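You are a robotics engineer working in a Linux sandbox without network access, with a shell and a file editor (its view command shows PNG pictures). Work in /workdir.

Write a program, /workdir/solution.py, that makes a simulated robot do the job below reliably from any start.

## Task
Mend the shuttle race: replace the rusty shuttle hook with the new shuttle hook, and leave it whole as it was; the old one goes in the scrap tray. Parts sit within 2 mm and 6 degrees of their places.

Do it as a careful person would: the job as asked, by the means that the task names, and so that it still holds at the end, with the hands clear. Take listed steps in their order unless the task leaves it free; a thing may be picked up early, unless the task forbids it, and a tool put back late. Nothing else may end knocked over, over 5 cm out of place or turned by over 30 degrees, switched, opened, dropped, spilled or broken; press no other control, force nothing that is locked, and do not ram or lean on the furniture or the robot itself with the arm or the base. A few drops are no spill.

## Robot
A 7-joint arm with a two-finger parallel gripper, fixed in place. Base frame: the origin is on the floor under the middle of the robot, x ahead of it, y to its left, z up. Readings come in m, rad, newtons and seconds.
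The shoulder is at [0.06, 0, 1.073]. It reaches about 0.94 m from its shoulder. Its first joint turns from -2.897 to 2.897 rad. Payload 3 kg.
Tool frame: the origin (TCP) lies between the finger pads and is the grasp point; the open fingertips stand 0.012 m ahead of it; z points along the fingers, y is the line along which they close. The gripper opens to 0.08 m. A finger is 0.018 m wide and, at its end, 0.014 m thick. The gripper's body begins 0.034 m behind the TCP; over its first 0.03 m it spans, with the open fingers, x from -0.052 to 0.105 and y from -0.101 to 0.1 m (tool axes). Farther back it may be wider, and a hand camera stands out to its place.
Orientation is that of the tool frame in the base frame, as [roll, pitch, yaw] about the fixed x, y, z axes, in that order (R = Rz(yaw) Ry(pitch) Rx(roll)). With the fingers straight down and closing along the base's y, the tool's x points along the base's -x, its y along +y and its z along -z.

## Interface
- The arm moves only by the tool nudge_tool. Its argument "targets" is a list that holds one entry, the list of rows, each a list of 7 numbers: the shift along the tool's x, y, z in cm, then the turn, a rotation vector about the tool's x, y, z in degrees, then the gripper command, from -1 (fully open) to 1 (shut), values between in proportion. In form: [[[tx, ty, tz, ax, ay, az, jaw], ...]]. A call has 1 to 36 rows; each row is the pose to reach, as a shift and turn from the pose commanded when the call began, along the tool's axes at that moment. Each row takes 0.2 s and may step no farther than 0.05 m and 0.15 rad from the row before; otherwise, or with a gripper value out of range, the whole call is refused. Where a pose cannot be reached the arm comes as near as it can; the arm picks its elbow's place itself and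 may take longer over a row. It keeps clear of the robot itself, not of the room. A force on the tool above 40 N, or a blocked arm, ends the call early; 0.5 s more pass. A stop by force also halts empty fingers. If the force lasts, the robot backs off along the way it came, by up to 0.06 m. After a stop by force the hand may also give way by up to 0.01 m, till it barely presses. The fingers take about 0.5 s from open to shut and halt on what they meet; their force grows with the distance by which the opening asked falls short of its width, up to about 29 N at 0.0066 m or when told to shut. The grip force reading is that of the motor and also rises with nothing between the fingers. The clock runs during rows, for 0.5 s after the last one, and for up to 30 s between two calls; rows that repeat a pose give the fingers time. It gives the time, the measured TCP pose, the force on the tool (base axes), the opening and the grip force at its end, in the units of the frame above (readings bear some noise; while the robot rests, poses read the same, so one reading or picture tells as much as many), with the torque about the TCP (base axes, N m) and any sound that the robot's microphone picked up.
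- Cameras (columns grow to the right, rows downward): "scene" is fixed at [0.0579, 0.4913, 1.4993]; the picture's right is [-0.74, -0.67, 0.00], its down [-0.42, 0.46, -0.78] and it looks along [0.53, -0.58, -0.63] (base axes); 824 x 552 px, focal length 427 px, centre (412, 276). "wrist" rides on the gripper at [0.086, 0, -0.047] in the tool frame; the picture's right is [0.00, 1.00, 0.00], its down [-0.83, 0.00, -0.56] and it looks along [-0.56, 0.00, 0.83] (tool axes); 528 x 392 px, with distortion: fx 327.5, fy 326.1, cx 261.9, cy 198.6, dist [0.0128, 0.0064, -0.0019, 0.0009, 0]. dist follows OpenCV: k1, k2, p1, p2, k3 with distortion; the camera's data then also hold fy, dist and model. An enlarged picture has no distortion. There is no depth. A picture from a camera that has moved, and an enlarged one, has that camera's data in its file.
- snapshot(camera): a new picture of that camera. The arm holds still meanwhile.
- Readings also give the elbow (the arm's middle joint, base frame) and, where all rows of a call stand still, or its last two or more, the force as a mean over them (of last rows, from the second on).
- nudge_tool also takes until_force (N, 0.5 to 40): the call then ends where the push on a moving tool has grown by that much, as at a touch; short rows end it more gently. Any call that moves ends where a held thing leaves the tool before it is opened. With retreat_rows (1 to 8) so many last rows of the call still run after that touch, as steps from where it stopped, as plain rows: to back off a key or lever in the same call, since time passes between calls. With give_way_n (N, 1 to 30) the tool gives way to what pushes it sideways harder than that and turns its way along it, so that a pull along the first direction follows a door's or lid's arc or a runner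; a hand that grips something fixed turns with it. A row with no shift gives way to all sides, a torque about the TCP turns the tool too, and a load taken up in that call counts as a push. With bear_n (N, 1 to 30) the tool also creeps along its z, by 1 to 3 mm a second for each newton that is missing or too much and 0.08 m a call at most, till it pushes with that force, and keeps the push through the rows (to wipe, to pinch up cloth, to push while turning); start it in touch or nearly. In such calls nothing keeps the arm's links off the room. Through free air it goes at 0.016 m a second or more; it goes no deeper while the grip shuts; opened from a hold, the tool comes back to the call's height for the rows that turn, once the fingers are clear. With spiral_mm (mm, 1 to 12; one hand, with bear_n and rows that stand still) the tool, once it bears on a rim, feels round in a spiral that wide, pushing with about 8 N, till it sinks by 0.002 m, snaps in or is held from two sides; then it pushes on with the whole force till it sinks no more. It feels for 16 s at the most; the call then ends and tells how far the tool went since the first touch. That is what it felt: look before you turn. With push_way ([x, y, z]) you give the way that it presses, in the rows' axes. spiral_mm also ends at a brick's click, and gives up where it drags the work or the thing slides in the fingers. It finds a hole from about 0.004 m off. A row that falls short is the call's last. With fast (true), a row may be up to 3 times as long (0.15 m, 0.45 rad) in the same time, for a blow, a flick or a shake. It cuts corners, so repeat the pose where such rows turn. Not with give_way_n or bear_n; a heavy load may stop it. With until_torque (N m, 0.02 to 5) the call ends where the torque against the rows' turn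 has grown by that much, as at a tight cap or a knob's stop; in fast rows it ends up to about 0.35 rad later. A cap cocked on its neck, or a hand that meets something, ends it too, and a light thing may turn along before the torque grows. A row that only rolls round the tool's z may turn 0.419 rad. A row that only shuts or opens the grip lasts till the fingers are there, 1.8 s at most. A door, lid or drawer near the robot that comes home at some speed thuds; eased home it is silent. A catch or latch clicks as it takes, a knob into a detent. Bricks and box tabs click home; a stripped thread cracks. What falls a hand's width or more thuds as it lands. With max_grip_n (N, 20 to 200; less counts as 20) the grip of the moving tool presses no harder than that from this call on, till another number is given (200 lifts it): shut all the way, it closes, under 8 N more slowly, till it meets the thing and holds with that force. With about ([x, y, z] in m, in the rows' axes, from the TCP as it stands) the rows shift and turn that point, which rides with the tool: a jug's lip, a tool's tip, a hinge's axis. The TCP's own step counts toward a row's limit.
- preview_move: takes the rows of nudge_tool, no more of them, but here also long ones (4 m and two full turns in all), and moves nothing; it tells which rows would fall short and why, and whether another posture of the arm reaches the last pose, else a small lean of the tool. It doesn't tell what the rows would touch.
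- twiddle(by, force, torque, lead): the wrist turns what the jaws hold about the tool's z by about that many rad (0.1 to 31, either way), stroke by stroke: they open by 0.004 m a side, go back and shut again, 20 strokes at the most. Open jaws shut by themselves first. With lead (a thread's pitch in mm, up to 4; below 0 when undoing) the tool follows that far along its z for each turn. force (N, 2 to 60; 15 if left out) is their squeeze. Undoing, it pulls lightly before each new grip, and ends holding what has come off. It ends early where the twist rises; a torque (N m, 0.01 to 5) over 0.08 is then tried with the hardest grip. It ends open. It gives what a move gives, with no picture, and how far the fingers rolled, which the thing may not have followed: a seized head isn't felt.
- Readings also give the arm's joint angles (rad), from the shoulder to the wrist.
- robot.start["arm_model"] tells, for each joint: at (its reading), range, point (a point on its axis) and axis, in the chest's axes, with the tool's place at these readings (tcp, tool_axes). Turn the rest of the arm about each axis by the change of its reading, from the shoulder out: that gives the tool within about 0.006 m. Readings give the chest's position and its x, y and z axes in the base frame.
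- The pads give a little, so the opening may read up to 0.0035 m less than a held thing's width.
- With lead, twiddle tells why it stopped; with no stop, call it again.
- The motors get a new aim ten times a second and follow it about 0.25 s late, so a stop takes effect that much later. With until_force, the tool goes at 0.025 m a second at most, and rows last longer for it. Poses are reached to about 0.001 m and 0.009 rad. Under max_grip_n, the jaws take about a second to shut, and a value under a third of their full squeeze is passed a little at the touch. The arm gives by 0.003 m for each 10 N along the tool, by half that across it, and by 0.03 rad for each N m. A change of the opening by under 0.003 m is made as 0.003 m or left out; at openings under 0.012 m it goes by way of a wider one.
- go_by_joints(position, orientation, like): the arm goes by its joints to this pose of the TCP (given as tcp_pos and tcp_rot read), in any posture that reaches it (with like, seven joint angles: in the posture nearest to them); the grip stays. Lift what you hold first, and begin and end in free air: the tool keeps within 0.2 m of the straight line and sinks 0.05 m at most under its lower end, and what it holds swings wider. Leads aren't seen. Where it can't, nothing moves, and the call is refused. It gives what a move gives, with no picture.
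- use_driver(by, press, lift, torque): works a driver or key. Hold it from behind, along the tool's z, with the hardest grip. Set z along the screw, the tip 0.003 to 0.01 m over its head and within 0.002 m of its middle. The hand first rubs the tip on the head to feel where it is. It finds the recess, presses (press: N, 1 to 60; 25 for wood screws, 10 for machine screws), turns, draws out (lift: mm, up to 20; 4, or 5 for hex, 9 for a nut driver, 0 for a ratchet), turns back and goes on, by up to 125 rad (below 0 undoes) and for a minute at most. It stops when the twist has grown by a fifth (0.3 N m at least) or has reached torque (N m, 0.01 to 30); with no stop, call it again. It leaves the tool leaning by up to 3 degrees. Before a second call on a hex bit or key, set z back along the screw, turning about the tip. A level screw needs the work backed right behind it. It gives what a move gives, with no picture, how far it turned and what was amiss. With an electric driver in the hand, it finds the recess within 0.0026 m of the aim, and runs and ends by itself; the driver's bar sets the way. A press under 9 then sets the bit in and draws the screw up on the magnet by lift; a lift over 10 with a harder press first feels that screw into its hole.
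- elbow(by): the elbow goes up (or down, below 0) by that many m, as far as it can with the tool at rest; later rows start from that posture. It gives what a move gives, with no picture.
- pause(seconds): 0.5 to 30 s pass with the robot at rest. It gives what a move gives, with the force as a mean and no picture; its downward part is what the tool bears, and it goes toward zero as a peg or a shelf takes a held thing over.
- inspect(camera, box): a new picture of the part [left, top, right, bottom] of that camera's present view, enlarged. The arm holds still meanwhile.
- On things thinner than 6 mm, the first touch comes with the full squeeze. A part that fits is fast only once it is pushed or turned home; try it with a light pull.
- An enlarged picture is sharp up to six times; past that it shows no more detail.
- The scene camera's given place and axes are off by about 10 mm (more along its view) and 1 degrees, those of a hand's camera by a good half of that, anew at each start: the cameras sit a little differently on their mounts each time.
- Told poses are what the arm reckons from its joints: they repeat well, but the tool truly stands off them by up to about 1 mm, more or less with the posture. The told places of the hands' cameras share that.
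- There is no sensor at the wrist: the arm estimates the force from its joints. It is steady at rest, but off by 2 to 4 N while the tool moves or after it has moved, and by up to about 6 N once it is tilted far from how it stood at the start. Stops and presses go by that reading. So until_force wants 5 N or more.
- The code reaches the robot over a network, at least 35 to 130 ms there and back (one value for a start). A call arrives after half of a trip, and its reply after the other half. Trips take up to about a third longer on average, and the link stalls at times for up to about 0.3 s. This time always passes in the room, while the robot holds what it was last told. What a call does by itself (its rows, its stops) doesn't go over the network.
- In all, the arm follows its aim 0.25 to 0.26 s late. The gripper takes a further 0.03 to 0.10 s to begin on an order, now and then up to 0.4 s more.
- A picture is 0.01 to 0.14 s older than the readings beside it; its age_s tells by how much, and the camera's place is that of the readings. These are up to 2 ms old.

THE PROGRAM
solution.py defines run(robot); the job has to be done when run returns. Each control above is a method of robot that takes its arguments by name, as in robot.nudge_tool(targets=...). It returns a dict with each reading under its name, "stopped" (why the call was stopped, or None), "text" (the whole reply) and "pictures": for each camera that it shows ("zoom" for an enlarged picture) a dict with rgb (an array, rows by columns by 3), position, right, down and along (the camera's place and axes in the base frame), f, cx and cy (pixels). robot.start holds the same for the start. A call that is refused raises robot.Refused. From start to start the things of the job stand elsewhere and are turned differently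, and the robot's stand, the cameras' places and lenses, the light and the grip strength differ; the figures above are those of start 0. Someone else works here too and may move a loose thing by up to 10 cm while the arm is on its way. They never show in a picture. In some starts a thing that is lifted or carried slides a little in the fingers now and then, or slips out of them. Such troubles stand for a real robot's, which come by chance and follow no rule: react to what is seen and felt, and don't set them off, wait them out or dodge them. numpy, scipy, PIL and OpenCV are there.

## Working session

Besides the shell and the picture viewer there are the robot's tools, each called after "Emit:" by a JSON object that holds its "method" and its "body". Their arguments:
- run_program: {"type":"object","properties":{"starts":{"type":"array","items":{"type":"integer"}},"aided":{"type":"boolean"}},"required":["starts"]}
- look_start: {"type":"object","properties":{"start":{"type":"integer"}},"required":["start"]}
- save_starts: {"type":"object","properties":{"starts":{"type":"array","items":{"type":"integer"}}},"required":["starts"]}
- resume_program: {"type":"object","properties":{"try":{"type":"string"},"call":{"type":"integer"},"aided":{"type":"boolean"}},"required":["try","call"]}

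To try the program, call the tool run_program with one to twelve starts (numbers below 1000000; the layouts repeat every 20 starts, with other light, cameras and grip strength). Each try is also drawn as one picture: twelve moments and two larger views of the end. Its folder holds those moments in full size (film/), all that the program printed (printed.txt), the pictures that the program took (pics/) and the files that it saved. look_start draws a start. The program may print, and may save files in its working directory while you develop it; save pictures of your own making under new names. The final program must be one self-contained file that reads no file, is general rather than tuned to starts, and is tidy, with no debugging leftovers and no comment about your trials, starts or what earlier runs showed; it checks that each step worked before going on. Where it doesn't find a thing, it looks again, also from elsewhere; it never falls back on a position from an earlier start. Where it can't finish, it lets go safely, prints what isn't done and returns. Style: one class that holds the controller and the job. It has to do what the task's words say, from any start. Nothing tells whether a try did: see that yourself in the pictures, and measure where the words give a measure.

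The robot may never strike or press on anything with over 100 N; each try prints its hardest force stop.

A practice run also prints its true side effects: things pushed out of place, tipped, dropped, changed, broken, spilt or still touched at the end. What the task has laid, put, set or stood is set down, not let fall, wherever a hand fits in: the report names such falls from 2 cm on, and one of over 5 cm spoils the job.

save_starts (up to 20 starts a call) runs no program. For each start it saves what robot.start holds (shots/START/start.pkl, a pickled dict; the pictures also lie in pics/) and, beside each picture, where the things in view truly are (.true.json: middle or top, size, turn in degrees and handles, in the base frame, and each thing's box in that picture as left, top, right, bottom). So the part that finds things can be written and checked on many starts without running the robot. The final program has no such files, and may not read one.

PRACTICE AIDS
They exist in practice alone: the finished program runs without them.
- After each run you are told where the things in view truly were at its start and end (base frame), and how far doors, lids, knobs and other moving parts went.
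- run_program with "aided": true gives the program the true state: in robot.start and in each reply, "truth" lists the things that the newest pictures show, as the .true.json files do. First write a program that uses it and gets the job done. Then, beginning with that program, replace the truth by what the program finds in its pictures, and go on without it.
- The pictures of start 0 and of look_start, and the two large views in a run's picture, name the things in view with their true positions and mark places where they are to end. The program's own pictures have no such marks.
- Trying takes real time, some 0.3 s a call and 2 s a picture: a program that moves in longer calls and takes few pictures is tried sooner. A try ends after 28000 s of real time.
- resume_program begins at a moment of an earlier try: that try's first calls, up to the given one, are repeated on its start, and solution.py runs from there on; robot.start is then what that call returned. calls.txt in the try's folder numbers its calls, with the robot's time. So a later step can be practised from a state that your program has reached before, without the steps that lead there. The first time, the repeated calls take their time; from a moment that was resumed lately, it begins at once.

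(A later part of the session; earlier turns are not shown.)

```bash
    def plan_stretch(self, name, points):
        """A grasp with the fingers leaning outward, for a part beyond the upright hand's reach."""
        part, pose = PARTS[name], self.at[name]
        points = points[norm(points[:, :2] - pose[:2, 3], axis=1) < 190]
        bearing, options = self.bearing(pose), []
        for lean in range(6, 47, 2):
            for side in range(-40, 11, 5):
                for short in (0, 3, 6):
                    tool = level(*pose[:3, 3], bearing + side) @ level(-short, 0, part.grip + lean / 14)
                    tool = tool @ moved(FINGERS_DOWN, [0, 0, 0, 0, -lean, 0])
                    if self.reach_margin(tool) > 2:
                        room = self.clearance(tool, points, part.gape, cap=6)
                        options.append((room - lean / 8 - short / 3 - abs(side) / 20, tool))
        if not options:
            raise RuntimeError(f'the {name} lies out of reach')
        return max(options, key=lambda option: option[0])[1]

    def plan_parking(self, name):
        """A pose on free mat for the held part, near the race and turned much as it will be set in."""
        part, points = PARTS[name], self.obstacles(name)
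        free, middle = self.free.copy(), len(self.free) // 2

        def cells(places):
            column, row = np.clip(np.rint(carried(inv(self.mat), places)[..., :2] / 2).astype(int) + middle,
                                  0, 2 * middle).T
            return row.T, column.T

        for other, pose in self.at.items():
            if other != name:
                shape = np.column_stack(cells(carried(pose, THINGS[other].outline))[::-1])
                cv2.fillConvexPoly(free, cv2.convexHull(shape.astype('i4')), 0)
        room = 2 * cv2.distanceTransform(free, cv2.DIST_L2, 5)
        rows, columns = np.nonzero(room[::4, ::4] > 14)
        spots = carried(self.mat, np.column_stack([8 * columns - 2 * middle, 8 * rows - 2 * middle, 0 * rows]))
        spots[:, 2] = self.table
        cost = norm(spots[:, :2] - self.at['block'][:2, 3], axis=1) / 40
        cost += np.maximum(norm(spots - SHOULDER, axis=1) - 830, 0) / 5
        if 'new hook' not in (name, *self.seated):
            cost += np.maximum(120 - norm(spots - self.at['new hook'][:3, 3], axis=1), 0) / 15
        options = []
        for turn in range(-180, 180, 15):
            turned = level(0, 0, 0, yaw_of(self.at['block']) + turn)
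            margin = room[cells(spots[:, None] + carried(turned, part.outline[::3]))].min(1)
            merit = np.minimum(margin, 16) - 16 - cost - abs(turn) / 25
            options += [(merit[k], level(*spots[k]) @ turned) for k in np.nonzero(margin > 5)[0]]
        best, choice = -np.inf, None
        for merit, pose in sorted(options, key=lambda option: -option[0]):
            if merit <= best:
                break
            fit = self.fitness(pose @ inv(self.grip), name, points)
            if fit > -9 and merit + fit > best:
                best, choice = merit + fit, pose
        if choice is None:
            raise RuntimeError(f'there is no room on the mat for the {name}')
        return choice
EOF
cat > src/f_find.py <<'EOF'

    # Finding things

    def colour_fits(self, view, name, pose):
        """Whether a thing at this pose has its colour: a blue ring, a red tray, a brown or a bright hook."""
        patch = {'race ring': arc(23, 10), 'tray': TRAY, 'new hook': arc(8, 2.8), 'rusty hook': arc(8, 2.8)}.get(name)
        if patch is None:
            return True
        pixels = self.pixels(view, self.to_camera(view, pose), patch[self.unhidden(view, pose, patch)])
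        if not len(pixels):
            return True
        red, green, blue = np.median(self.sample(view, pixels[None])[0], axis=0) + 5
        rusty = red > 1.25 * green
        return {'race ring': blue > 1.25 * red, 'tray': red > 1.4 * green, 'new hook': not rusty}.get(name, rusty)

    def spot(self, view, name, about, radius, swing=180):
        """The best level pose of a thing within radius and swing of about, and its share of matched edge."""
        thing = THINGS[name]
        outline = thing.outline
        if name == 'block' and 'race ring' not in self.seated:
            outline = np.vstack([BLOCK, CUP])
        step = 170 / norm(outline[:, :2], axis=1).max() * (0.5 if radius < 40 else 1)
        yaws = [0] if thing.round else step * np.arange(-int(swing / step), int(swing / step) + 1)
        reaches = (1.5, 0.8, 0.5, 0.3, 0.3) if radius < 40 else (3, 2, 1, 0.5)
        spread = [3, 3, 0.2, 0.05, 0.05, 0.01 if thing.round else 5]
        fits = [self.refine(view, outline, pose, spread, reaches, self.screens())
                for pose in self.scan(view, thing.outline, about, radius, yaws)]
        fits = [(pose, match * self.colour_fits(view, name, pose)) for pose, match in fits]
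        return max(fits, key=lambda fit: fit[1])

    def screens(self):
        """The box, in tool axes, that the held part hides."""
        if not self.held:
            return []
        part = PARTS[self.held]
        points = carried(self.grip, np.vstack([part.outline, part.foot]))
        return [(points.min(0), points.max(0))]

    def set_block(self, pose):
        for name in self.seated:
            self.at[name] = pose @ inv(self.at['block']) @ self.at[name]
        self.at['block'] = pose

    def upright(self, pose, height):
        return level(*pose[:2, 3], self.table + height, yaw_of(pose))

    def measure_block(self, view):
        pose, match = self.spot(view, 'block', self.upright(self.at['block'], 0), 20, 15)
        if match < 0.45:
            raise RuntimeError('the race block is not where it was')
        self.set_block(pose)

    def above_race(self, name):
        offset = (inv(self.at['block']) @ self.at[name])[:3, 3]
        return norm(offset[:2]) < 15 and offset[2] > PLATE_TOP

    def place_of(self, name):
        """Where a part was last seen to rest: 'race', 'tray' or 'mat', else None."""
        pose = self.at[name]
        offset = inv(self.at['block'] @ level(0, 0, PARTS[name].seat)) @ pose
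        square = PARTS[name].round or abs(yaw_of(offset)) < 3.5
        if norm(offset[:2, 3]) < 1.5 and abs(offset[2, 3]) < 1.2 and tilt_of(offset) < 2.5 and square:
            return 'race'
        if (abs((inv(self.at['tray']) @ pose)[:3, 3]) < (32, 27, 12)).all():
            return 'tray'
        return 'mat' if abs(pose[2, 3] - self.table) < 2.5 and tilt_of(pose) < 4 else None

    def measure(self, name):
        """Look at a part from where the hand is and bring its pose up to date."""
        on_race = self.above_race(name)
        view = self.look(self.at['block'] @ level(0, 0, 38) if on_race else self.at[name], 42 if on_race else 45)
        if on_race:
            self.measure_block(view)
        pose, match = self.spot(view, name, self.at[name], 20)
        if match < 0.5:
            raise RuntimeError(f'the {name} is not where it was')
        self.at[name] = pose

    def measure_hold(self, view):
        """Bring the held part's pose in the hand up to date."""
        part, expected = PARTS[self.held], view.tool @ self.grip
        eye = inv(self.to_camera(view, expected))[:3, 3] - part.foot[:, :3]
        facing = (eye[:, :2] * part.foot[:, :2]).sum(1) > 0.4 * norm(eye[:, :2], axis=1) * norm(part.foot[:, :2], axis=1)
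        outline = np.vstack([part.outline, part.foot[facing]])
        spread = [2, 0.7, 0.5, 0.5, 1, 0.01 if part.round else 5]
        yaws = [0] if part.round else np.arange(-15, 16, 3)
        starts = [expected, *self.scan(view, part.outline[self.unhidden(view, expected, part.outline)], expected, 5, yaws)]
        pose, match = max((self.refine(view, outline, start, spread, axes=view.tool) for start in starts),
                          key=lambda fit: fit[1])
        if match < 0.35:
            raise RuntimeError(f'the {self.held} has shifted in the fingers')
        self.grip = inv(view.tool) @ pose

    # Getting to know the bench

    def mat_in(self, picture):
        """The middle of the green mat in a picture from any camera, or None."""
        axis = np.arange(-1000, 1000, 4.0)
        grid = np.stack([*np.meshgrid(axis, axis), np.full((len(axis), len(axis)), self.table)], -1)
        view = self.view_of(picture)
        to_camera = inv(view.tool @ MOUNT)
        pixels = self.pixels(view, to_camera, grid)
        green = self.is_green(self.sample(view, pixels)) & self.inside(view, pixels) & (norm(grid - SHOULDER, axis=-1) > 350)
        green = cv2.morphologyEx(green.astype('u1'), cv2.MORPH_OPEN, np.ones((4, 4), 'u1'))
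        count, labels, stats, _ = cv2.connectedComponentsWithStats(green)
        if count < 2 or stats[1:, 4].max() * 16 < 15000:
            return None
        return cv2.minAreaRect(grid[labels == 1 + stats[1:, 4].argmax()][:, :2].astype('f4'))[0]

    def overlook(self, middle, ahead, aside=0.0):
        """A tool pose high on the near side of a point, with the camera looking outward over it."""
        spot = level(*middle, self.table)
        return level(*middle, self.table + 312, self.bearing(spot)) @ level(ahead, aside, 0, 180) @ FINGERS_DOWN

    def find_mat(self):
        """Find the mat in the scene picture, or else by sweeping the hand's camera round."""
        if not self.move(self.at_height(self.tool, max(self.tool[2, 3], self.table + 312))):
            raise RuntimeError('the hand met something on its way')
        middle, bearing = self.mat_in(self.robot.start['pictures']['scene']), self.bearing(self.tool)
        for turn in (0, 35, 70, 105, -35, -70):
            if middle is None:
                self.move(self.overlook(SHOULDER[:2] + polar(650, bearing + turn, 0)[:2], -200))
                middle = (self.mat_in(self.robot.snapshot(camera='scene')['pictures']['scene'])
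                          or self.mat_in(self.robot.inspect(camera='wrist', box=[0, 0, 528, 392])['pictures']['zoom']))
        if middle is None:
            raise RuntimeError('the mat was not found')
        self.mat = level(*middle, self.table)

    def overviews(self):
        views = []
        for ahead, aside in ((-95, 0), (-135, -30), (-135, 30), (-45, 0)):
            self.travel(self.overlook(self.mat[:2, 3], ahead, aside))
            views.append(self.look())
        return views

    def best_spot(self, views, name, about, radius, swing=180):
        return max((self.spot(view, name, about, radius, swing) for view in views), key=lambda fit: fit[1])

    def find_fingers(self):
        """Place the camera on the hand by the look of the finger pads; gives the view that was used."""
        self.fingers(13)
        view = self.look(self.tool @ level(9, 0, 3), 26)
        outline, options = self.pad_outline(view.opening), []
        dark, bright = (mirrored(line((view.opening / 2 + y, 5, 0), (view.opening / 2 + y, 8, 0))) for y in (6, 11.5))
        for depth in range(-15, 16, 5):
            for pose in self.scan(view, outline, view.tool @ PAD_FACE @ level(0, 0, depth), 30, [0], 2):
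                start = self.to_camera(view, pose)
                shift, (match,) = self.align(lambda d: [(view, moved(start, [*d, 0, 0, 0]), outline)],
                                             [5, 5, 5], (1.5, 1, 0.6, 0.4, 0.3))
                face = moved(start, [*shift, 0, 0, 0])
                pad, steel = (self.sample(view, self.pixels(view, face, strip)[None]).mean(-1) for strip in (dark, bright))
                options.append((match * (steel > 1.5 * (pad + 5)).all(), face))
        match, face = max(options, key=lambda option: option[0])
        if match < 0.25:
            raise RuntimeError('the finger pads were not made out')
        self.lens = face @ inv(PAD_FACE)
        self.fingers(80)
        return view

    def calibrate(self, pad_views, race_views):
        """Fit the camera's mount and focal length, and the block's pose, to views of the pads and the whole race."""
        lens, block = self.lens, self.at['block']
        race = np.vstack([BLOCK] + [PARTS[name].outline + [0, 0, PARTS[name].seat, 0, 0, 0]
                                    for name in ('race ring', 'bobbin case')])
        shown = [race[self.unhidden(view, block, race)] for view in race_views]

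        def changed(d):
            return (np.diag([1 + d[6] / 100, 1 + d[6] / 100, 1, 1]) @ moved(np.eye(4), d[:6]) @ lens,
                    moved(block, [*d[7:10], 0, 0, d[10]]))

        def sights(d):
            new_lens, new_block = changed(d)
            return ([(view, new_lens @ PAD_FACE, self.pad_outline(view.opening + d[11] * (view.opening < 70)))
                     for view in pad_views]
                    + [(view, new_lens @ inv(view.tool) @ new_block, outline) for view, outline in zip(race_views, shown)])

        change, matches = self.align(sights, [3, 3, 3, 1, 1, 1, 0.7, 5, 5, 5, 2, 0.3], (4, 3, 2, 1.5, 1, 0.6, 0.4, 0.3, 0.3))
        if min(matches[len(pad_views):]) < 0.4:
            raise RuntimeError('the views of the race do not agree')
        self.lens, block = changed(change)
        self.set_block(block)
        self.table = block[2, 3]

    def find_race(self, views):
        """Find the whole race: the ring gives its place and the horn of the case its turn."""
        ring, match = max((self.best_spot(views[:1], 'race ring', self.upright(self.mat, 34 + rise), 220)
                           for rise in (0, -15, 15)), key=lambda fit: fit[1])
        case, _ = self.spot(views[0], 'bobbin case', ring @ level(0, 0, 4), 10)
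        block, _ = self.spot(views[0], 'block', case @ level(0, 0, -38), 10, 8)
        if match < 0.5:
            raise RuntimeError('the race was not found')
        self.at = {'block': block, **{name: block @ level(0, 0, PARTS[name].seat) for name in self.seated}}

    def map_mat(self, views):
        """Chart the mat, and the tall things round it."""
        green = 0
        for view in views:
            image, shown, points = self.flat(view, self.upright(self.mat, 0), 260, 2)
            green = green | (self.is_green(image) & shown)
        green = cv2.morphologyEx(green.astype('u1'), cv2.MORPH_OPEN, np.ones((5, 5), 'u1'))
        _, labels, stats, _ = cv2.connectedComponentsWithStats(green)
        sizes = stats[:, 4] * (np.arange(len(stats)) > 0)
        outline = cv2.convexHull(np.argwhere((sizes > sizes.max() / 5)[labels])[:, ::-1].astype('i4'))
        self.free = cv2.fillConvexPoly(np.zeros_like(green), outline, 1)
        tall = self.tall_things(views, self.table)
        cells = (carried(inv(self.mat), tall)[:, :2] + 260) / 2
        self.tall = tall[[cv2.pointPolygonTest(outline, cell.tolist(), False) < 0 for cell in cells]]

    def find_loose(self, views, name):
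        """Search wide views for a thing that rests on the mat, in the tray or on the block."""
        about = self.at.get(name, self.mat)
        options = [self.best_spot(views, name, level(*self.mat[:2, 3], self.table, yaw_of(about)), 230,
                                  {'block': 85, 'tray': 90}.get(name, 180))]
        if name in PARTS:
            for support, height, radius in (('tray', TRAY_FLOOR, 40), ('block', PLATE_TOP, 55),
                                            ('block', PARTS[name].seat, 10), ('block', PARTS[name].rim, 15)):
                pose, match = self.best_spot(views, name, level(*self.at[support][:2, 3], self.table + height,
                                                                yaw_of(about)), radius)
                options.append((pose, match - 0.03))
        pose, match = max(options, key=lambda fit: fit[1])
        if match < (0.45 if name == 'block' else 0.62):
            raise RuntimeError(f'the {name} was not found')
        if name == 'block':
            self.set_block(pose)
        else:
            self.at[name] = pose

    def prepare(self):
        """Find the bench and the things on it, and calibrate the hand's camera."""
        self.lens = inv(MOUNT)
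        self.find_mat()
        self.travel(self.overlook(self.mat[:2, 3], -95))
        narrow = self.find_fingers()
        views = self.overviews()
        self.find_race(views)
        self.calibrate([narrow, views[0]], views)
        self.map_mat(views)
        for name in ('tray', 'new hook'):
            self.find_loose(views[:2], name)
        above = self.over(self.plan_grasp('bobbin case', 'mat'))
        inward = np.subtract(polar(1, self.bearing(above) + 180, 0), 0)
        close = []
        for back, rise in ((90, 110), (45, 0), (0, 0)):
            self.travel(level(*inward * back + [0, 0, rise]) @ above)
            close.append(self.look(self.at['block'] @ level(0, 0, 38), 48))
        self.measure_block(close[-1])
        self.calibrate([narrow, views[0]], close)
EOF
cat > src/g_job.py <<'EOF'

    # The job

    def approach(self, name, place):
        """Stand over a part as it will be gripped and measure it; gives the grasp, or None if it is in place."""
        for _ in range(4):
            self.travel(self.over(self.plan_grasp(name, place)))
            self.measure(name)
            if self.place_of(name) == place:
                return None
            grasp = self.plan_grasp(name, place)
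            change = self.stance(self.over(grasp)) - self.stance(self.tool)
            if norm(change[:3]) < 12 and norm(change[3:]) < 12:
                return grasp
        raise RuntimeError(f'the {name} does not stay put')

    def pick(self, name, grasp):
        part = PARTS[name]
        self.fingers(part.gape)
        if not self.move(level(0, 0, 16) @ grasp, 15) or not self.move(grasp, 4, feel=True):
            if self.tool[2, 3] > grasp[2, 3] + 2.5:
                raise RuntimeError(f'the fingers met something over the {name}')
        self.fingers(0)
        if abs(self.opening - part.width) > 2.5:
            self.fingers(part.gape)
            raise RuntimeError(f'the fingers missed the {name}')
        self.held, self.grip = name, inv(self.tool) @ self.at[name]
        self.grip[1, 3] = 0
        if name in self.seated:
            self.seated.remove(name)
        rise = max(self.table + CARRY_HEIGHT - self.at[name][2, 3], 8)
        if not self.move(level(0, 0, rise) @ self.tool, 6):
            raise RuntimeError(f'the {name} did not lift off')

    def hover(self, pose):
        """Carry the held part over a pose and look at both."""
        self.travel(self.at_height(pose, self.table + CARRY_HEIGHT) @ inv(self.grip))
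        middle = (pose[:3, 3] + (self.tool @ self.grip)[:3, 3] + [0, 0, 10]) / 2
        view = self.look(level(*middle), 25 + 0.6 * (self.table + CARRY_HEIGHT - pose[2, 3]))
        self.measure_hold(view)
        return view

    def let_go(self):
        name, self.held = self.held, None
        self.at[name] = self.tool @ self.grip
        self.fingers(PARTS[name].gape)
        self.move(self.over(self.tool), 10)

    def set_down(self, pose):
        """Lower the held part to a pose on a flat support and let go of it there."""
        name, goal = self.held, pose @ inv(self.grip)
        free = self.move(level(0, 0, 22) @ goal, 15) and self.move(level(0, 0, 4) @ goal, 4, feel=True)
        if free:
            self.lower(self.tool[2, 3] - goal[2, 3] + 0.5, 1.5)
        if self.tool[2, 3] > goal[2, 3] + 3:
            raise RuntimeError(f'the {name} met something on its way down')
        self.let_go()
        self.at[name] = self.upright(self.at[name], pose[2, 3] - self.table)

    def park(self):
        """Set the held part down on the mat, at a spot that is seen to be bare."""
        name = self.held
        for _ in range(6):
            pose = self.plan_parking(name)
            view = self.hover(pose)
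            area = np.vstack([PARTS[name].outline * [share, share, 0, 1, 1, 1] for share in (0.4, 0.8, 1.1)])
            area = area[self.unhidden(view, pose, area, self.screens())]
            pixels = self.pixels(view, self.to_camera(view, pose), area)
            if not len(area) or self.is_green(self.sample(view, pixels[None])).mean() > 0.95:
                return self.set_down(pose)
            cell = np.rint((inv(self.mat) @ pose)[:2, 3] / 2).astype(int) + len(self.free) // 2
            cv2.circle(self.free, cell.tolist(), 10, 0, -1)
        raise RuntimeError(f'no bare spot was found for the {name}')

    def scrap(self):
        """Set the held part down in the middle of the scrap tray."""
        name = self.held
        for _ in range(3):
            middle, yaw = self.at['tray'][:2, 3], yaw_of(self.tool @ self.grip)
            points = self.obstacles(name)
            poses = {turn: level(*middle, self.table + TRAY_FLOOR, yaw + turn) for turn in range(-180, 180, 10)}
            pose = poses[max(poses, key=lambda turn: self.fitness(poses[turn] @ inv(self.grip), name, points)
                             - abs(turn) / 40)]
            self.hover(pose)
            self.at['tray'], match = self.spot(self.look(), 'tray', self.at['tray'], 25, 15)
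            if match < 0.4:
                raise RuntimeError('the scrap tray is not where it was')
            if norm(self.at['tray'][:2, 3] - middle) < 6:
                return self.set_down(pose)
        raise RuntimeError('the scrap tray does not stay put')

    def line_up(self, pose):
        """Bring the held part to a pose as exactly as the arm allows."""
        self.move(pose @ inv(self.grip), 5, feel=True)
        for _ in range(4):
            self.look(pose, 30)
            error = (pose - self.tool @ self.grip)[:3, 3] * [1, 1, 0]
            if norm(error) < 0.3:
                return
            self.nudge([level(*0.75 * error @ self.tool[:3, :3])])

    def insert(self):
        """Set the held part into the race; after a miss it is measured anew and aimed a little to one side."""
        name, part = self.held, PARTS[self.held]
        for ahead, aside in ((0, 0), (0, 0), (0.7, 0), (-0.7, 0), (0, 0.7), (0, -0.7), (1.5, 0), (-1.5, 0)):
            self.measure_block(self.hover(self.seat(name)))
            if not self.fits_race():
                return self.park()
            seat = level(*self.tool[:3, :2] @ [ahead, aside]) @ self.seat(name)
            self.line_up(level(0, 0, part.rim - part.seat + 3) @ seat)
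            self.lower((self.tool @ self.grip - seat)[2, 3] + 1.0, 1.5)
            if (self.tool @ self.grip - seat)[2, 3] < 1.5:
                self.let_go()
                self.at[name] = self.seat(name)
                self.seated.append(name)
                return
        raise RuntimeError(f'the {name} does not go in')

    def fits_race(self):
        """Whether the held part can be set into the race without taking it anew."""
        tool = self.seat(self.held) @ inv(self.grip)
        return tilt_of(tool) < 5 and self.fitness(tool, self.held, self.obstacles(self.held, True)) > -20

    def recover(self, name):
        """After a setback: get clear, set down what is held, and look over the whole mat again."""
        if self.held:
            self.park()
        self.move(self.over(self.tool), 10)
        self.fingers(80)
        views = self.overviews()[:3]
        for thing in ('block', 'tray'):
            self.find_loose(views[:2], thing)
        if name not in self.seated:
            self.find_loose(views, name)

    def bring(self, name, place):
        """Bring a part to its place, and see that it lies there."""
        trouble = None
        for _ in range(10):
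            try:
                if trouble:
                    self.recover(name)
                    trouble = None
                grasp = self.approach(name, place)
                if grasp is None:
                    return
                self.pick(name, grasp)
                if place == 'tray':
                    self.scrap()
                elif place == 'race' and self.fits_race():
                    self.insert()
                else:
                    self.park()
            except RuntimeError as setback:
                trouble = setback
                print(f'Setback: {setback}.')
        raise RuntimeError(trouble or f'the {name} does not come to rest in its place')

    def withdraw(self):
        """Set down whatever is still held and take the hand away."""
        if self.held:
            try:
                self.park()
            except RuntimeError:
                if self.held:
                    self.lower(min(self.tool[2, 3] - self.table, 140), 4)
                    self.let_go()
        if self.mat is not None:
            self.move(self.at_height(self.tool, max(self.tool[2, 3], self.table + 100)), 10)
            self.travel(self.overlook(self.mat[:2, 3], -135))

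    def mend(self):
        left = list(STEPS)
        try:
            self.prepare()
            while left:
                self.bring(*left[0])
                left.pop(0)
            print('The new hook is in, the race is whole again and the rusty hook lies in the scrap tray.')
        except (RuntimeError, self.robot.Refused) as trouble:
            print(f'Stopped: {trouble}. Not done:', ', '.join(f'{name} to the {place}' for name, place in left))
        try:
            self.withdraw()
        except (RuntimeError, self.robot.Refused) as trouble:
            print(f'The hand could not withdraw: {trouble}.')


def run(robot):
    ShuttleRace(robot).mend()
EOF
cat > dev/tail.py <<'EOF'


import pickle, traceback, time as _time
np.set_printoptions(precision=2, suppress=True, linewidth=200)
def _xyz(T): return '[%.1f %.1f %.1f y%.1f t%.1f]' % (*T[:3, 3], yaw_of(T), tilt_of(T))
TRUE = {'new hook': 'new shuttle hook', 'rusty hook': 'rusty shuttle hook', 'block': 'race block', 'tray': 'scrap tray'}
class Spy:
    def __init__(s, robot):
        s.r = robot; s.start = robot.start; s.Refused = robot.Refused; s.n = 0; s.truth = {}; s.last = robot.start; s.f = open('log.txt', 'w'); s.t = 0
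    def log(s, *a): print('%3d %5.1f' % (s.n, s.t), *a, file=s.f, flush=True)
    def __getattr__(s, k):
        fn = getattr(s.r, k)
        def call(**kw):
            s.n += 1; r = fn(**kw); s.last = r; s.t = r.get('time', s.t)
            t = r.get('truth')
            if t:
                if isinstance(t, dict): t = t.get('things') or sum([(v['things'] if isinstance(v, dict) else v) for v in t.values()], [])
                s.truth = {x['name']: x for x in t}
            if k == 'nudge_tool':
                rows = kw['targets'][0]
                s.log('   nudge', len(rows), np.array(rows[-1]) * [10, 10, 10, 1, 1, 1, 1], 'feel' if 'until_force' in kw else '', '->', 1000 * np.array(r['tcp_pos']), 'F', r['force'], 'w', round(1000 * r['gripper_width'], 1), r['stopped'] or '', r.get('sound') or '')
            return r
        return call
class Dev(ShuttleRace):
    def __init__(s, robot):
        s.meta = []; ShuttleRace.__init__(s, robot); s.log = robot.log
    def look(s, pose=None, half=50.0):
        v = ShuttleRace.look(s, pose, half); v.n = s.robot.n; v.truth = s.robot.truth
        v.rec = dict(n=v.n, opening=v.opening, truth=v.truth, lens=s.lens, table=s.table, held=s.held, grip=s.grip, at=dict(s.at), seated=list(s.seated), fits=[]); s.meta.append(v.rec)
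        s.log('  look', _xyz(s.tool)); return v
    def true(s, v, name):
        t = v.truth.get(TRUE.get(name, name))
        if not t: return ''
        c = 1000 * np.array(t['centre']); T = level(c[0], c[1], 1000 * t['foot_top_z'][0], t['yaw']) @ level(0, -4.2 if 'hook' in name else -12.3 if 'case' in name else 0, 0)
        return 'TRUE ' + _xyz(T)[:-5] + 't%s]' % t['tilt']
    def spot(s, v, name, about, radius, swing=180):
        p, m = ShuttleRace.spot(s, v, name, about, radius, swing); v.rec['fits'].append((name, p, m))
        rel = 'rel ' + _xyz(inv(s.at['block']) @ p) if 'block' in s.at and norm((p - s.at['block'])[:2, 3]) < 20 else ''
        s.log(' spot', v.n, name, radius, _xyz(p), 'm %.2f' % m, rel, s.true(v, name)); return p, m
    def refine(s, *a, **k):
        r = ShuttleRace.refine(s, *a, **k); s.recent = getattr(s, 'recent', [])[-40:] + [r]; return r
    def measure_hold(s, v):
        g = s.grip; s.recent = []
        try: ShuttleRace.measure_hold(s, v)
        finally:
            m = max([r[1] for r in s.recent] or [0]); v.rec['fits'].append((s.held, v.tool @ s.grip, m))
            s.log(' hold', v.n, s.held, 'grip', s.grip[:3, 3], 'change', (s.grip - g)[:3, 3], Rotation.from_matrix(s.grip[:3, :3] @ g[:3, :3].T).as_rotvec(degrees=True), 'm %.2f' % m, _xyz(v.tool @ s.grip), s.true(v, s.held))
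    def calibrate(s, a, b):
        ShuttleRace.calibrate(s, a, b); k = norm(s.lens[0, :3]); c = inv(np.diag([1 / k, 1 / k, 1, 1]) @ s.lens)
        s.log(' CAL', (c - MOUNT)[:3, 3], Rotation.from_matrix(MOUNT[:3, :3].T @ c[:3, :3]).as_rotvec(degrees=True), 'f %.2f' % (100 * k - 100), _xyz(s.at['block']), s.true(b[-1], 'block'))
    def lower(s, depth, step=2.0):
        r = ShuttleRace.lower(s, depth, step)
        if s.held: s.log(' lower', s.held, r, 'rel', _xyz(inv(s.seat(s.held)) @ s.tool @ s.grip))
        return r
    def pick(s, name, grasp):
        s.log('PICK', name, _xyz(grasp), 'turn %.0f' % wrap(yaw_of(grasp) - yaw_of(s.at[name]) + 90), 'room %.1f reach %.1f' % (s.clearance(grasp, s.obstacles(name, s.above_race(name)), PARTS[name].gape), s.reach_margin(grasp)))
        return ShuttleRace.pick(s, name, grasp)
    def set_down(s, pose):
        t = pose @ inv(s.grip); s.log('SET', s.held, _xyz(pose), 'room %.1f reach %.1f' % (s.clearance(t, s.obstacles(s.held), PARTS[s.held].gape), s.reach_margin(t)))
        return ShuttleRace.set_down(s, pose)
    def recover(s, name):
        s.log('RECOVER', name); return ShuttleRace.recover(s, name)
    def bring(s, name, place):
        s.log('BRING', name, place); ShuttleRace.bring(s, name, place)
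        pickle.dump({k: getattr(s, k) for k in ('lens', 'table', 'at', 'seated', 'mat', 'free', 'tall')}, open('state%d.pkl' % s.robot.n, 'wb'))
_print = print
def run(robot):
    spy = Spy(robot); s = Dev(spy); t0 = _time.time()
    def say(*a, **k):
        if 'file' in k: return _print(*a, **k)
        spy.log('PRINT', *a); _print(*a)
    globals()['print'] = say
    try: s.mend()
    except Exception: spy.log(traceback.format_exc()); _print(traceback.format_exc()[-600:])
    pickle.dump(dict(meta=s.meta, mat=s.mat, free=s.free, tall=s.tall, lens=s.lens, table=s.table), open('meta.pkl', 'wb'))
    _print('calls', spy.n, 'pics', len(s.meta), 'robot s', round(spy.t), 'real s', round(_time.time() - t0))
EOF
cat > dev/mk.sh <<'EOF'
#!/bin/bash
cd /workdir; cat src/*.py > solution.py; for f in "$@"; do cat dev/$f.py >> solution.py; done; python3 -c "import runpy; runpy.run_path('solution.py')" && wc -l solution.py
EOF
chmod +x dev/mk.sh; dev/mk.sh tail; python3 -m pyflakes solution.py 2>&1 | head
```

```text
/dev/vda        252G  1.9G   80G   3% /
{"position": [0.7946, 0.4171, 0.9525], "right": [-0.297, -0.9549, -0.0009], "down": [-0.789, 0.2448, 0.5635], "along": [-0.5379, 0.1681, -0.8261], "f": 689.5, "cx": 262.9, "cy": 216.3, "age_s": 0.103}
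1055 solution.py
python3.13: No module named pyflakes
```

Emit:
{"method": "run_program", "body": {"starts": [11], "aided": true}}

```text
start 11: the program ran to its end; ended at 135 s after 88 calls; force stops 0; side effects: none; picture: runs/018_start11/film.png
truly, at the start (base frame, m): race block middle [0.118, 0.701, 0.804], turned 93.0 degrees; new shuttle hook middle [0.253, 0.655, 0.784], turned -87.0 degrees; race ring middle [0.118, 0.701, 0.816], turned 93.0 degrees; bobbin case middle [0.106, 0.7, 0.823], turned 93.0 degrees; rusty shuttle hook middle [0.114, 0.7, 0.82], turned 93.0 degrees; race scrap top [0.151, 0.547, 0.781], turned -30.0 degrees; scrap tray middle [0.151, 0.547, 0.787], turned -30.0 degrees; thread spool middle [-0.006, 0.566, 0.809], turned -88.0 degrees; thread spool middle [-0.054, 0.518, 0.809], turned -9.0 degrees; thread spool middle [-0.006, 0.614, 0.809], turned -136.0 degrees; thread spool middle [-0.054, 0.566, 0.809], turned -171.0 degrees; spool rack middle [-0.03, 0.59, 0.798], turned -90.0 degrees
truly, at the end (base frame, m): race block middle [0.16, 0.794, 0.81], turned 33.0 degrees; new shuttle hook middle [0.253, 0.655, 0.784], turned -87.0 degrees; green bobbin middle [0.097, 0.598, 0.783], turned 64.0 degrees; race ring middle [0.159, 0.796, 0.821], turned 33.0 degrees; bobbin case middle [0.196, 0.757, 0.785], turned 92.0 degrees; rusty shuttle hook middle [0.156, 0.8, 0.825], turned 36.0 degrees; race scrap top [0.151, 0.547, 0.781], turned -30.0 degrees; scrap tray middle [0.151, 0.547, 0.787], turned -30.0 degrees; thread spool middle [-0.006, 0.566, 0.809], turned -88.0 degrees; thread spool middle [-0.006, 0.614, 0.809], turned -136.0 degrees; thread spool middle [-0.006, 0.662, 0.809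], turned 18.0 degrees; thread spool middle [-0.054, 0.518, 0.809], turned -9.0 degrees; thread spool middle [-0.054, 0.566, 0.809], turned -171.0 degrees; thread spool middle [-0.054, 0.614, 0.809], turned -127.0 degrees; spool rack middle [-0.03, 0.59, 0.798], turned -90.0 degrees; thread spool middle [-0.054, 0.662, 0.809], turned 135.0 degrees
Setback: no bare spot was found for the race ring.
Setback: there is no room on the mat for the race ring.
Setback: there is no room on the mat for the race ring.
Setback: there is no room on the mat for the race ring.
Setback: there is no room on the mat for the race ring.
Setback: there is no room on the mat for the race ring.
Setback: there is no room on the mat for the race ring.
Setback: there is no room on the mat for the race ring.
Setback: there is no room on the mat for the race ring.
Setback: there is no room on the mat for the race ring.
Stopped: there is no room on the mat for the race ring. Not done: race ring to the mat, rusty hook to the tray, new hook to the race, race ring to the race, bobbin to the race, bobbin case to the race
calls 88 pics 21 robot s 135 real s 185
```

```bash
cd /workdir; wc -l src/*; cut -c1-210 runs/018_start11/log.txt | grep -v "spot .* 2[23]0 " | head -130
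```

```text
   66 src/a_head.py
   62 src/b_shapes.py
  156 src/c_vision.py
   33 src/d_map.py
  226 src/e_arm.py
  247 src/f_find.py
  189 src/g_job.py
  979 total
  1   1.1    nudge 3 [ -0.    -0.08 -50.8   -0.     0.    -0.    -1.  ]  -> [ 237.4  349.5 1092.5] F [-0.3, 0.2, -0.9] w 79.9  
  2   4.7    nudge 14 [ 60.05 223.52   0.41  -0.02  -0.02 -78.37  -1.  ]  -> [ 176.6  573.1 1091.4] F [-0.9, 0.1, -1.8] w 79.9  
  3   6.1    nudge 2 [0.   0.   0.   0.   0.   0.   0.68]  -> [ 177.1  572.9 1091.6] F [-1.0, 0.1, -1.9] w 13.0  
  4   6.1   look [176.5 573.2 1091.4 y-101.6 t0.1]
  5   7.8    nudge 2 [ 0.  0.  0.  0.  0.  0. -1.]  -> [ 177.   572.9 1091.6] F [-1.0, 0.1, -1.9] w 79.7  
  6   8.6    nudge 1 [-0.02  0.01 -0.4  -0.09  0.17 -0.04 -1.  ]  -> [ 177.1  573.1 1091.9] F [-1.1, 0.2, -1.8] w 79.7  
  7   8.6   look [176.8 573.4 1092.1 y-101.6 t0.4]
  8   9.6    nudge 2 [ 40.4  -30.39   0.13   0.32  -0.26  -0.09  -1.  ]  -> [ 198.6  527.1 1091.9] F [0.0, 0.4, -1.6] w 79.7  
  9   9.6   look [198.2 527.7 1092.0 y-101.5 t0.1]
 10  10.6    nudge 2 [-0.05 59.85  0.    0.02  0.12  0.   -1.  ]  -> [ 140.2  539.1 1092. ] F [-0.7, -0.9, -0.2] w 79.7  
 11  10.6   look [139.4 539.5 1091.9 y-101.5 t0.1]
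 12  12.1    nudge 4 [-90.25 -30.17  -0.    -0.11   0.01   0.01  -1.  ]  -> [ 187.3  621.6 1091.3] F [-0.7, -0.9, -0.1] w 79.7  
 13  12.1   look [187.0 622.3 1091.0 y-101.5 t0.1]
 13  12.1  spot 7 bobbin case 10 [117.8 699.8 818.0 y91.1 t0.0] m 0.84  TRUE [118.3 700.6 815.0 y93.0 t0]
 13  12.1  spot 7 block 10 [117.9 701.0 780.0 y92.6 t0.0] m 0.70  TRUE [118.0 701.0 777.0 y93.0 t0]
 13  12.1  CAL [-4.65  1.2  -1.85] [ 0.5   0.09 -0.49] f -0.02 [116.6 698.7 775.9 y93.0 t0.0] TRUE [118.0 701.0 777.0 y93.0 t0]
 13  12.1  spot 7 new hook 40 [138.0 576.1 779.9 y-5.0 t0.0] m 0.00  TRUE [248.8 654.8 777.0 y-87.0 t0]
 13  12.1  spot 9 new hook 40 [138.0 578.1 779.9 y-6.2 t0.0] m 0.00  TRUE [248.8 654.8 777.0 y-87.0 t0]
 13  12.1  spot 7 new hook 55 [112.7 716.5 799.9 y-144.2 t0.0] m 0.52 rel [17.9 2.9 24.0 y122.8 t0.0] TRUE [248.8 654.8 777.0 y-87.0 t0]
 13  12.1  spot 9 new hook 55 [111.2 719.7 799.9 y-147.6 t0.0] m 0.52  TRUE [248.8 654.8 777.0 y-87.0 t0]
 13  12.1  spot 7 new hook 10 [114.6 707.9 811.9 y-148.5 t0.0] m 0.51 rel [9.2 1.5 36.0 y118.5 t0.0] TRUE [248.8 654.8 777.0 y-87.0 t0]
 13  12.1  spot 9 new hook 10 [115.1 706.1 812.0 y-159.9 t0.0] m 0.50 rel [7.4 1.1 36.0 y107.0 t0.0] TRUE [248.8 654.8 777.0 y-87.0 t0]
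 13  12.1  spot 7 new hook 15 [115.4 704.2 817.0 y-151.0 t0.0] m 0.52 rel [5.5 0.9 41.0 y116.0 t0.0] TRUE [248.8 654.8 777.0 y-87.0 t0]
 13  12.1  spot 9 new hook 15 [116.0 702.3 817.0 y-159.6 t0.0] m 0.50 rel [3.6 0.4 41.0 y107.4 t0.0] TRUE [248.8 654.8 777.0 y-87.0 t0]
 14  20.8    nudge 16 [ 28.37  73.39 103.19   0.11  -0.06 -92.58  -1.  ]  -> [109.9 608.1 988.4] F [-0.9, 0.6, 0.0] w 79.7  
 15  20.8   look [109.5 608.6 988.7 y-8.8 t0.1]
 16  22.3    nudge 4 [ -3.73 -45.15 110.8   -0.06  -0.07   0.11  -1.  ]  -> [113.2 653.7 878.4] F [0.1, -0.9, 1.0] w 79.7  
 17  22.3   look [113.0 653.9 878.1 y-8.9 t0.1]
 18  23.4    nudge 2 [ -3.39 -44.9    0.13   0.04  -0.07   0.02  -1.  ]  -> [117.7 698.5 877.3] F [-2.4, -1.5, -0.2] w 79.7  
 19  23.4   look [117.5 698.7 877.1 y-9.0 t0.1]
 19  23.4  spot 19 block 20 [117.4 701.4 776.6 y93.4 t0.0] m 0.74 rel [2.6 -0.9 0.6 y0.3 t0.0] TRUE [118.0 701.0 777.0 y93.0 t0]
 19  23.4  CAL [-4.1   0.74 -2.23] [ 0.34  0.34 -0.6 ] f 0.82 [117.1 700.9 776.5 y93.6 t0.0] TRUE [118.0 701.0 777.0 y93.0 t0]
 19  23.4 BRING bobbin case mat
 20  24.5    nudge 1 [-0.65 -2.18 -1.43  0.1  -0.07 -0.54 -1.  ]  -> [117.2 700.7 878.8] F [-2.0, -1.5, -0.5] w 79.7  
 21  24.5   look [116.7 700.8 878.9 y-8.5 t0.1]
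 21  24.5  spot 21 block 20 [117.1 700.9 776.7 y93.6 t0.0] m 0.77 rel [-0.1 0.0 0.2 y-0.0 t0.0] TRUE [118.0 701.0 777.0 y93.0 t0]
 21  24.5  spot 21 bobbin case 20 [117.1 700.8 814.7 y93.0 t0.0] m 0.71 rel [-0.0 -0.0 38.0 y-0.5 t0.0] TRUE [118.3 700.6 815.0 y93.0 t0]
 21  24.5 PICK bobbin case [117.1 700.8 833.7 y-9.0 t0.0] turn -12 room 15.0 reach 103.6
 22  26.6    nudge 2 [0. 0. 0. 0. 0. 0. 0.]  -> [117.3 700.7 878.8] F [-2.0, -1.5, -0.5] w 39.6  
 23  27.6    nudge 2 [-0.27 -0.05 29.06 -0.08 -0.17  0.5   0.  ]  -> [116.6 701.4 850.2] F [-1.0, -0.6, -0.8] w 39.6  
 24  29.1    nudge 5 [ 0.67  0.57 16.46 -0.31  0.17 -0.02  0.  ] feel -> [117.3 699.9 833.4] F [-0.8, -1.1, 0.1] w 39.6  
 25  30.3    nudge 2 [0. 0. 0. 0. 0. 0. 1.]  -> [116.9 700.7 834. ] F [-1.2, -2.0, 2.0] w 23.7  
 26  31.7    nudge 4 [ -0.05   0.16 -23.8    0.     0.     0.     1.  ]  -> [117.9 700.6 857. ] F [-1.6, -0.6, -1.6] w 23.7  
 27  32.6    nudge 1 [-0.   0.  -0.8  0.   0.   0.   1. ]  -> [117.8 700.7 858. ] F [-1.5, -0.5, -1.7] w 23.7  
 28  37.4    nudge 6 [ 79.99 -70.75  -0.12  -0.13  -0.11  -0.55   1.  ] feel -> [207.1 757.3 857.2] F [-1.9, -1.2, 0.2] w 23.7  
 29  37.4   look [206.7 757.7 857.5 y-8.4 t0.4]
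 29  37.4  hold 29 bobbin case grip [-0.48 -0.15 19.51] change [-0.73 -0.15  0.25] [-0.01 -0.52 -0.47] m 0.81 [206.2 757.8 838.0 y94.0 t0.6] TRUE [208.3 756.9 839.0 y94.0 t0]
 29  37.4 SET bobbin case [208.0 758.0 776.5 y93.6 t0.0] room 12.9 reach 30.6
 30  38.7    nudge 3 [ 1.67 -0.75 39.49  0.    0.57  0.43  1.  ]  -> [209.6 758.6 818.5] F [-1.3, -1.0, -0.3] w 23.7  
 31  40.3    nudge 5 [-1.31  0.8  18.44 -0.17 -0.11 -0.08  1.  ] feel -> [207.6 757.3 799.3] F [-0.5, -0.5, 0.2] w 23.7  
 32  41.4    nudge 3 [-0.01 -0.05  3.75  0.    0.    0.    1.  ] feel -> [207.7 757.6 795.9] F [-0.3, -0.2, 0.0] w 23.7  
 32  41.4  lower bobbin case True rel [51.0 -93.5 -38.4 y-0.0 t0.3]
 33  42.6    nudge 2 [0. 0. 0. 0. 0. 0. 0.]  -> [207.7 757.6 795.8] F [-0.3, -0.3, 0.1] w 39.6  
 34  44.6    nudge 7 [  0.2    0.7  -65.73   0.    -0.     0.     0.  ]  -> [207.9 757.5 862. ] F [-1.0, -0.9, -1.1] w 39.6  
 35  45.4    nudge 1 [-0.63 -0.02  0.46  0.61 -0.17 -0.43  0.  ] feel -> [207.1 756.7 861. ] F [-0.9, -0.7, -0.4] w 39.6  
 36  45.4   look [207.0 757.5 861.1 y-8.4 t0.1]
 36  45.4  spot 36 bobbin case 20 [208.2 758.2 776.3 y92.8 t0.0] m 0.80  TRUE [209.3 757.6 777.0 y93.0 t0]
 36  45.4 BRING bobbin mat
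 37  47.0    nudge 1 [ 0.73 27.64 -0.04 -0.   -0.   -0.    0.  ]  -> [204.2 729.6 861.4] F [-1.4, 0.2, -0.2] w 39.6  
 38  47.9    nudge 2 [ -0.52  -0.45 -17.34  -0.2   -0.11   6.07   0.  ]  -> [203.3 729.9 878. ] F [-0.4, 0.2, -0.6] w 39.6  
 39  49.3    nudge 4 [-76.18  49.71  -0.97  -0.08  -0.12  -0.07   0.  ]  -> [117.7 701.3 879.2] F [0.4, 0.4, -1.1] w 39.6  
 40  49.3   look [117.5 701.2 879.7 y-14.5 t0.3]
 40  49.3  spot 40 block 20 [117.2 700.7 777.1 y93.6 t0.0] m 0.80 rel [-0.2 -0.1 0.3 y-0.0 t0.0] TRUE [118.0 701.0 777.0 y93.0 t0]
 40  49.3  spot 40 bobbin 20 [117.5 700.7 815.2 y93.6 t0.0] m 0.92 rel [0.0 -0.3 38.2 y-0.0 t0.0] 
 40  49.3 PICK bobbin [117.5 700.7 834.2 y-14.4 t0.0] turn -18 room 15.0 reach 103.7
 41  50.6    nudge 2 [0.  0.  0.  0.  0.  0.  0.1]  -> [117.5 701.5 879.5] F [0.3, 0.3, -1.0] w 35.6  
 42  51.6    nudge 2 [ 0.32  0.65 29.29  0.22  0.22 -0.06  0.1 ]  -> [116.9 700.3 849.4] F [0.1, 1.0, -0.2] w 35.6  
 43  52.9    nudge 4 [ 0.46 -0.57 15.18  0.05 -0.13 -0.06  0.1 ] feel -> [117.7 700.9 835.4] F [0.1, 0.4, -0.8] w 35.6  
 44  54.1    nudge 2 [0. 0. 0. 0. 0. 0. 1.]  -> [117.7 700.8 835.3] F [0.1, 0.4, -0.7] w 18.8  
 45  55.5    nudge 4 [  0.05   0.01 -23.32   0.    -0.     0.     1.  ]  -> [117.6 700.6 858.1] F [0.0, 0.8, -3.0] w 18.8  
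 46  56.4    nudge 1 [ 0.    0.   -0.52  0.   -0.    0.    1.  ]  -> [117.5 700.7 858.3] F [-0.1, 0.7, -2.9] w 18.8  
 47  61.2    nudge 6 [  4.1  104.92  -0.48  -0.2    0.03  30.     1.  ] feel -> [ 96.6 597.8 858.8] F [-1.8, 0.8, -0.9] w 18.8  
 48  61.2   look [95.9 598.2 858.9 y-44.3 t0.3]
 48  61.2  hold 48 bobbin grip [-0.09 -0.05 20.55] change [ 0.12 -0.05  0.46] [ 0.03 -0.04  0.  ] m 0.88 [95.9 598.2 838.3 y63.2 t0.1] 
 48  61.2 SET bobbin [96.0 598.0 776.5 y63.6 t0.0] room 9.5 reach 154.4
 49  62.5    nudge 3 [ 0.1  -0.05 39.81  0.14 -0.04 -0.33  1.  ]  -> [ 96.1 597.6 819. ] F [-1.3, 0.5, 0.1] w 18.8  
 50  64.0    nudge 5 [-0.32 -0.13 17.92 -0.28  0.17  0.21  1.  ] feel -> [ 96.  597.9 801.5] F [-1.1, 0.0, 0.1] w 18.8  
 51  65.4    nudge 4 [ 0.   -0.03  4.92  0.    0.    0.    1.  ] feel -> [ 96.  597.8 797.1] F [-0.9, -0.5, 2.0] w 18.8  
 51  65.4  lower bobbin True rel [-101.4 27.7 -38.5 y-29.9 t0.3]
 52  66.6    nudge 2 [0.  0.  0.  0.  0.  0.  0.1]  -> [ 95.9 597.9 796.1] F [-1.5, 0.3, 0.2] w 35.7  
 53  68.6    nudge 7 [  0.     0.37 -65.44   0.    -0.    -0.     0.1 ]  -> [ 95.8 598.4 861.9] F [-1.5, -0.1, -2.1] w 35.7  
 54  69.4    nudge 1 [ 0.47  0.37  0.37  0.32  0.   -0.01  0.1 ] feel -> [ 96.1 598.  861.8] F [-1.4, -0.1, -1.4] w 35.7  
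 55  69.4   look [95.5 598.3 861.9 y-44.2 t0.1]
 55  69.4  spot 55 bobbin 20 [95.6 597.9 776.6 y63.7 t0.0] m 0.93  
 55  69.4 BRING race ring mat
 56  73.0    nudge 3 [ 14.84 -71.17   0.11  -0.     0.    -0.     0.1 ] feel -> [156.2 638.3 861.3] F [-0.9, -0.9, 0.5] w 35.7  
 57  74.1    nudge 3 [ -0.68  -0.18  -8.25  -0.06  -0.14 -17.86   0.1 ]  -> [156.1 639.2 870.2] F [-1.3, -0.1, -0.7] w 35.7  
 58  75.3    nudge 3 [-62.13 -37.88   0.71  -0.08  -0.01   0.13   0.1 ]  -> [116.9 700.6 869.1] F [-0.6, -1.8, -0.6] w 35.7  
 59  75.3   look [116.0 701.4 869.2 y-26.5 t0.1]
 59  75.3  spot 59 block 20 [116.6 701.0 776.8 y93.5 t0.0] m 0.71 rel [0.3 0.5 -0.3 y-0.1 t0.0] TRUE [118.0 701.0 777.0 y93.0 t0]
 59  75.3  spot 59 race ring 20 [116.8 701.0 810.9 y93.5 t0.0] m 0.83 rel [0.1 -0.1 34.1 y0.0 t0.0] TRUE [118.0 701.0 811.0 y93.0 t0]
 59  75.3 PICK race ring [116.8 701.0 824.4 y-26.5 t0.0] turn -30 room 10.1 reach 102.9
 60  77.0    nudge 2 [ 0.    0.    0.    0.    0.    0.   -0.85]  -> [116.5 700.6 868.9] F [-0.8, -1.6, -0.3] w 73.6  
 61  78.0    nudge 2 [ 0.05 -0.49 28.53 -0.02 -0.    0.09 -0.85]  -> [116.9 701.5 840.7] F [-0.3, -0.4, 0.7] w 73.6  
 62  79.5    nudge 5 [ 0.1   0.49 16.33 -0.02 -0.    0.09 -0.85] feel -> [117.3 700.8 824.7] F [-0.9, 0.5, 0.6] w 73.6  
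 63  80.7    nudge 2 [0. 0. 0. 0. 0. 0. 1.]  -> [116.8 700.5 824.2] F [-0.7, 0.4, -0.1] w 56.6  
 64  82.3    nudge 5 [  0.    -0.02 -27.67  -0.     0.    -0.     1.  ]  -> [117.1 700.4 851.4] F [-0.9, -0.4, -17.7] w 56.6  
 65  83.1    nudge 1 [ 0.    0.   -0.47  0.   -0.    0.    1.  ]  -> [117.2 700.4 852.1] F [-1.0, -0.5, -17.3] w 56.6  
 66  85.9    nudge 11 [184.22 112.3    0.41   0.11   0.     0.     1.  ]  -> [230.8 517.9 852.1] F [-0.4, -0.1, -17.7] w 56.6  
 67  85.9   look [230.7 518.3 852.3 y-26.4 t0.1]
 67  85.9  hold 67 race ring grip [ 0.82 -0.08 13.27] change [ 1.08 -0.08 -0.06] [ 0.04  0.28 -0.  ] m 0.81 [231.5 518.0 839.0 y93.5 t0.3] TRUE [232.0 517.0 839.0 y93.0 t0]
 68  89.2    nudge 13 [-70.34 -72.8    0.37   0.3   -0.28  75.03   1.  ]  -> [200.7 614.5 851.2] F [-0.4, -1.3, -18.6] w 56.6  
 69  89.2   look [200.2 614.6 851.3 y-101.0 t0.1]
 69  89.2  hold 69 race ring grip [ 0.74 -0.02 13.32] change [-0.08  0.05  0.05] [ 0.   -0.02 -0.  ] m 0.80 [200.1 613.9 837.9 y18.9 t0.1] TRUE [201.0 614.0 838.0 y19.0 t0]
 70  90.2    nudge 1 [-0.   -0.   -0.59 -0.    0.   -0.    1.  ]  -> [200.8 614.4 852. ] F [-0.6, -0.8, -18.8] w 56.6  
 71  93.7    nudge 13 [-89.03   3.19   0.32  -0.33  -0.17 -75.06   1.  ]  -> [215.9 701.7 852.4] F [-0.9, -0.1, -16.6] w 56.6  
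 72  93.7   look [215.6 701.8 852.5 y-26.6 t0.5]
 72  93.7  hold 72 race ring grip [ 0.78 -0.06 13.3 ] change [ 0.04 -0.04 -0.01] [ 0.01  0.06 -0.  ] m 0.80 [216.2 701.6 839.2 y93.3 t0.2] TRUE [217.0 701.0 839.0 y93.0 t0]
 73  95.8    nudge 7 [ 78.35 103.45   0.18   0.06   0.18  -0.17   1.  ]  -> [239.9 574.2 851.2] F [-2.4, 0.0, -17.0] w 56.6  
 74  95.8   look [239.6 574.6 851.5 y-26.5 t0.1]
 74  95.8  hold 74 race ring grip [ 0.79 -0.07 13.32] change [ 0.01 -0.01  0.02] [-0.04  0.02  0.  ] m 0.79 [240.3 574.3 838.2 y93.4 t0.3] TRUE [241.0 574.0 838.0 y93.0 t0]
 75  96.7    nudge 1 [-0.    0.   -0.37  0.    0.   -0.    1.  ]  -> [240.  574.4 851.5] F [-2.3, -0.1, -17.1] w 56.6  
 76 108.4    nudge 13 [-225.78 -128.88   -0.29    0.06   -0.32   29.89    1.  ] feel -> [ 94.4 790.3 854.5] F [-1.0, -0.6, -17.8] w 56.6  
 77 108.4   look [94.1 790.9 854.8 y-56.2 t0.4]
 77 108.4  hold 77 race ring grip [ 0.71 -0.01 13.42] change [-0.07  0.06  0.1 ] [-0.02  0.02  0.  ] m 0.77 [94.5 790.4 841.4 y63.7 t0.2] TRUE [96.0 790.0 841.0 y64.0 t0]
 78 116.3    nudge 9 [160.48 -15.12  -1.17   0.     0.     0.     1.  ] feel -> [196.5 665.3 852.9] F [-2.8, 0.3, -16.6] w 56.6  
 79 118.1    nudge 6 [-0.85  0.03  0.94  0.26  0.04 30.21  1.  ]  -> [196.2 665.9 852.1] F [-0.7, -0.3, -17.4] w 56.6  
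 80 124.1    nudge 7 [-126.89   27.73    0.98   -0.06    0.04    0.3     1.  ] feel -> [159.8 791.5 852.5] F [-0.9, 0.1, -17.0] w 56.6  
 81 124.1   look [159.9 791.5 852.2 y-86.5 t0.4]
 81 124.1  hold 81 race ring grip [ 0.74 -0.   13.43] change [0.03 0.01 0.  ] [-0.01  0.01  0.  ] m 0.78 [160.0 790.9 838.8 y33.4 t0.1] TRUE [161.0 791.0 839.0 y33.0 t0]
 81 124.1 PRINT Setback: no bare spot was found for the race ring.
 81 124.1 RECOVER race ring
 81 124.1 PRINT Setback: there is no room on the mat for the race ring.
 81 124.1 RECOVER race ring
 81 124.1 PRINT Setback: there is no room on the mat for the race ring.
 81 124.1 RECOVER race ring
 81 124.1 PRINT Setback: there is no room on the mat for the race ring.
 81 124.1 RECOVER race ring
 81 124.1 PRINT Setback: there is no room on the mat for the race ring.
 81 124.1 RECOVER race ring
```

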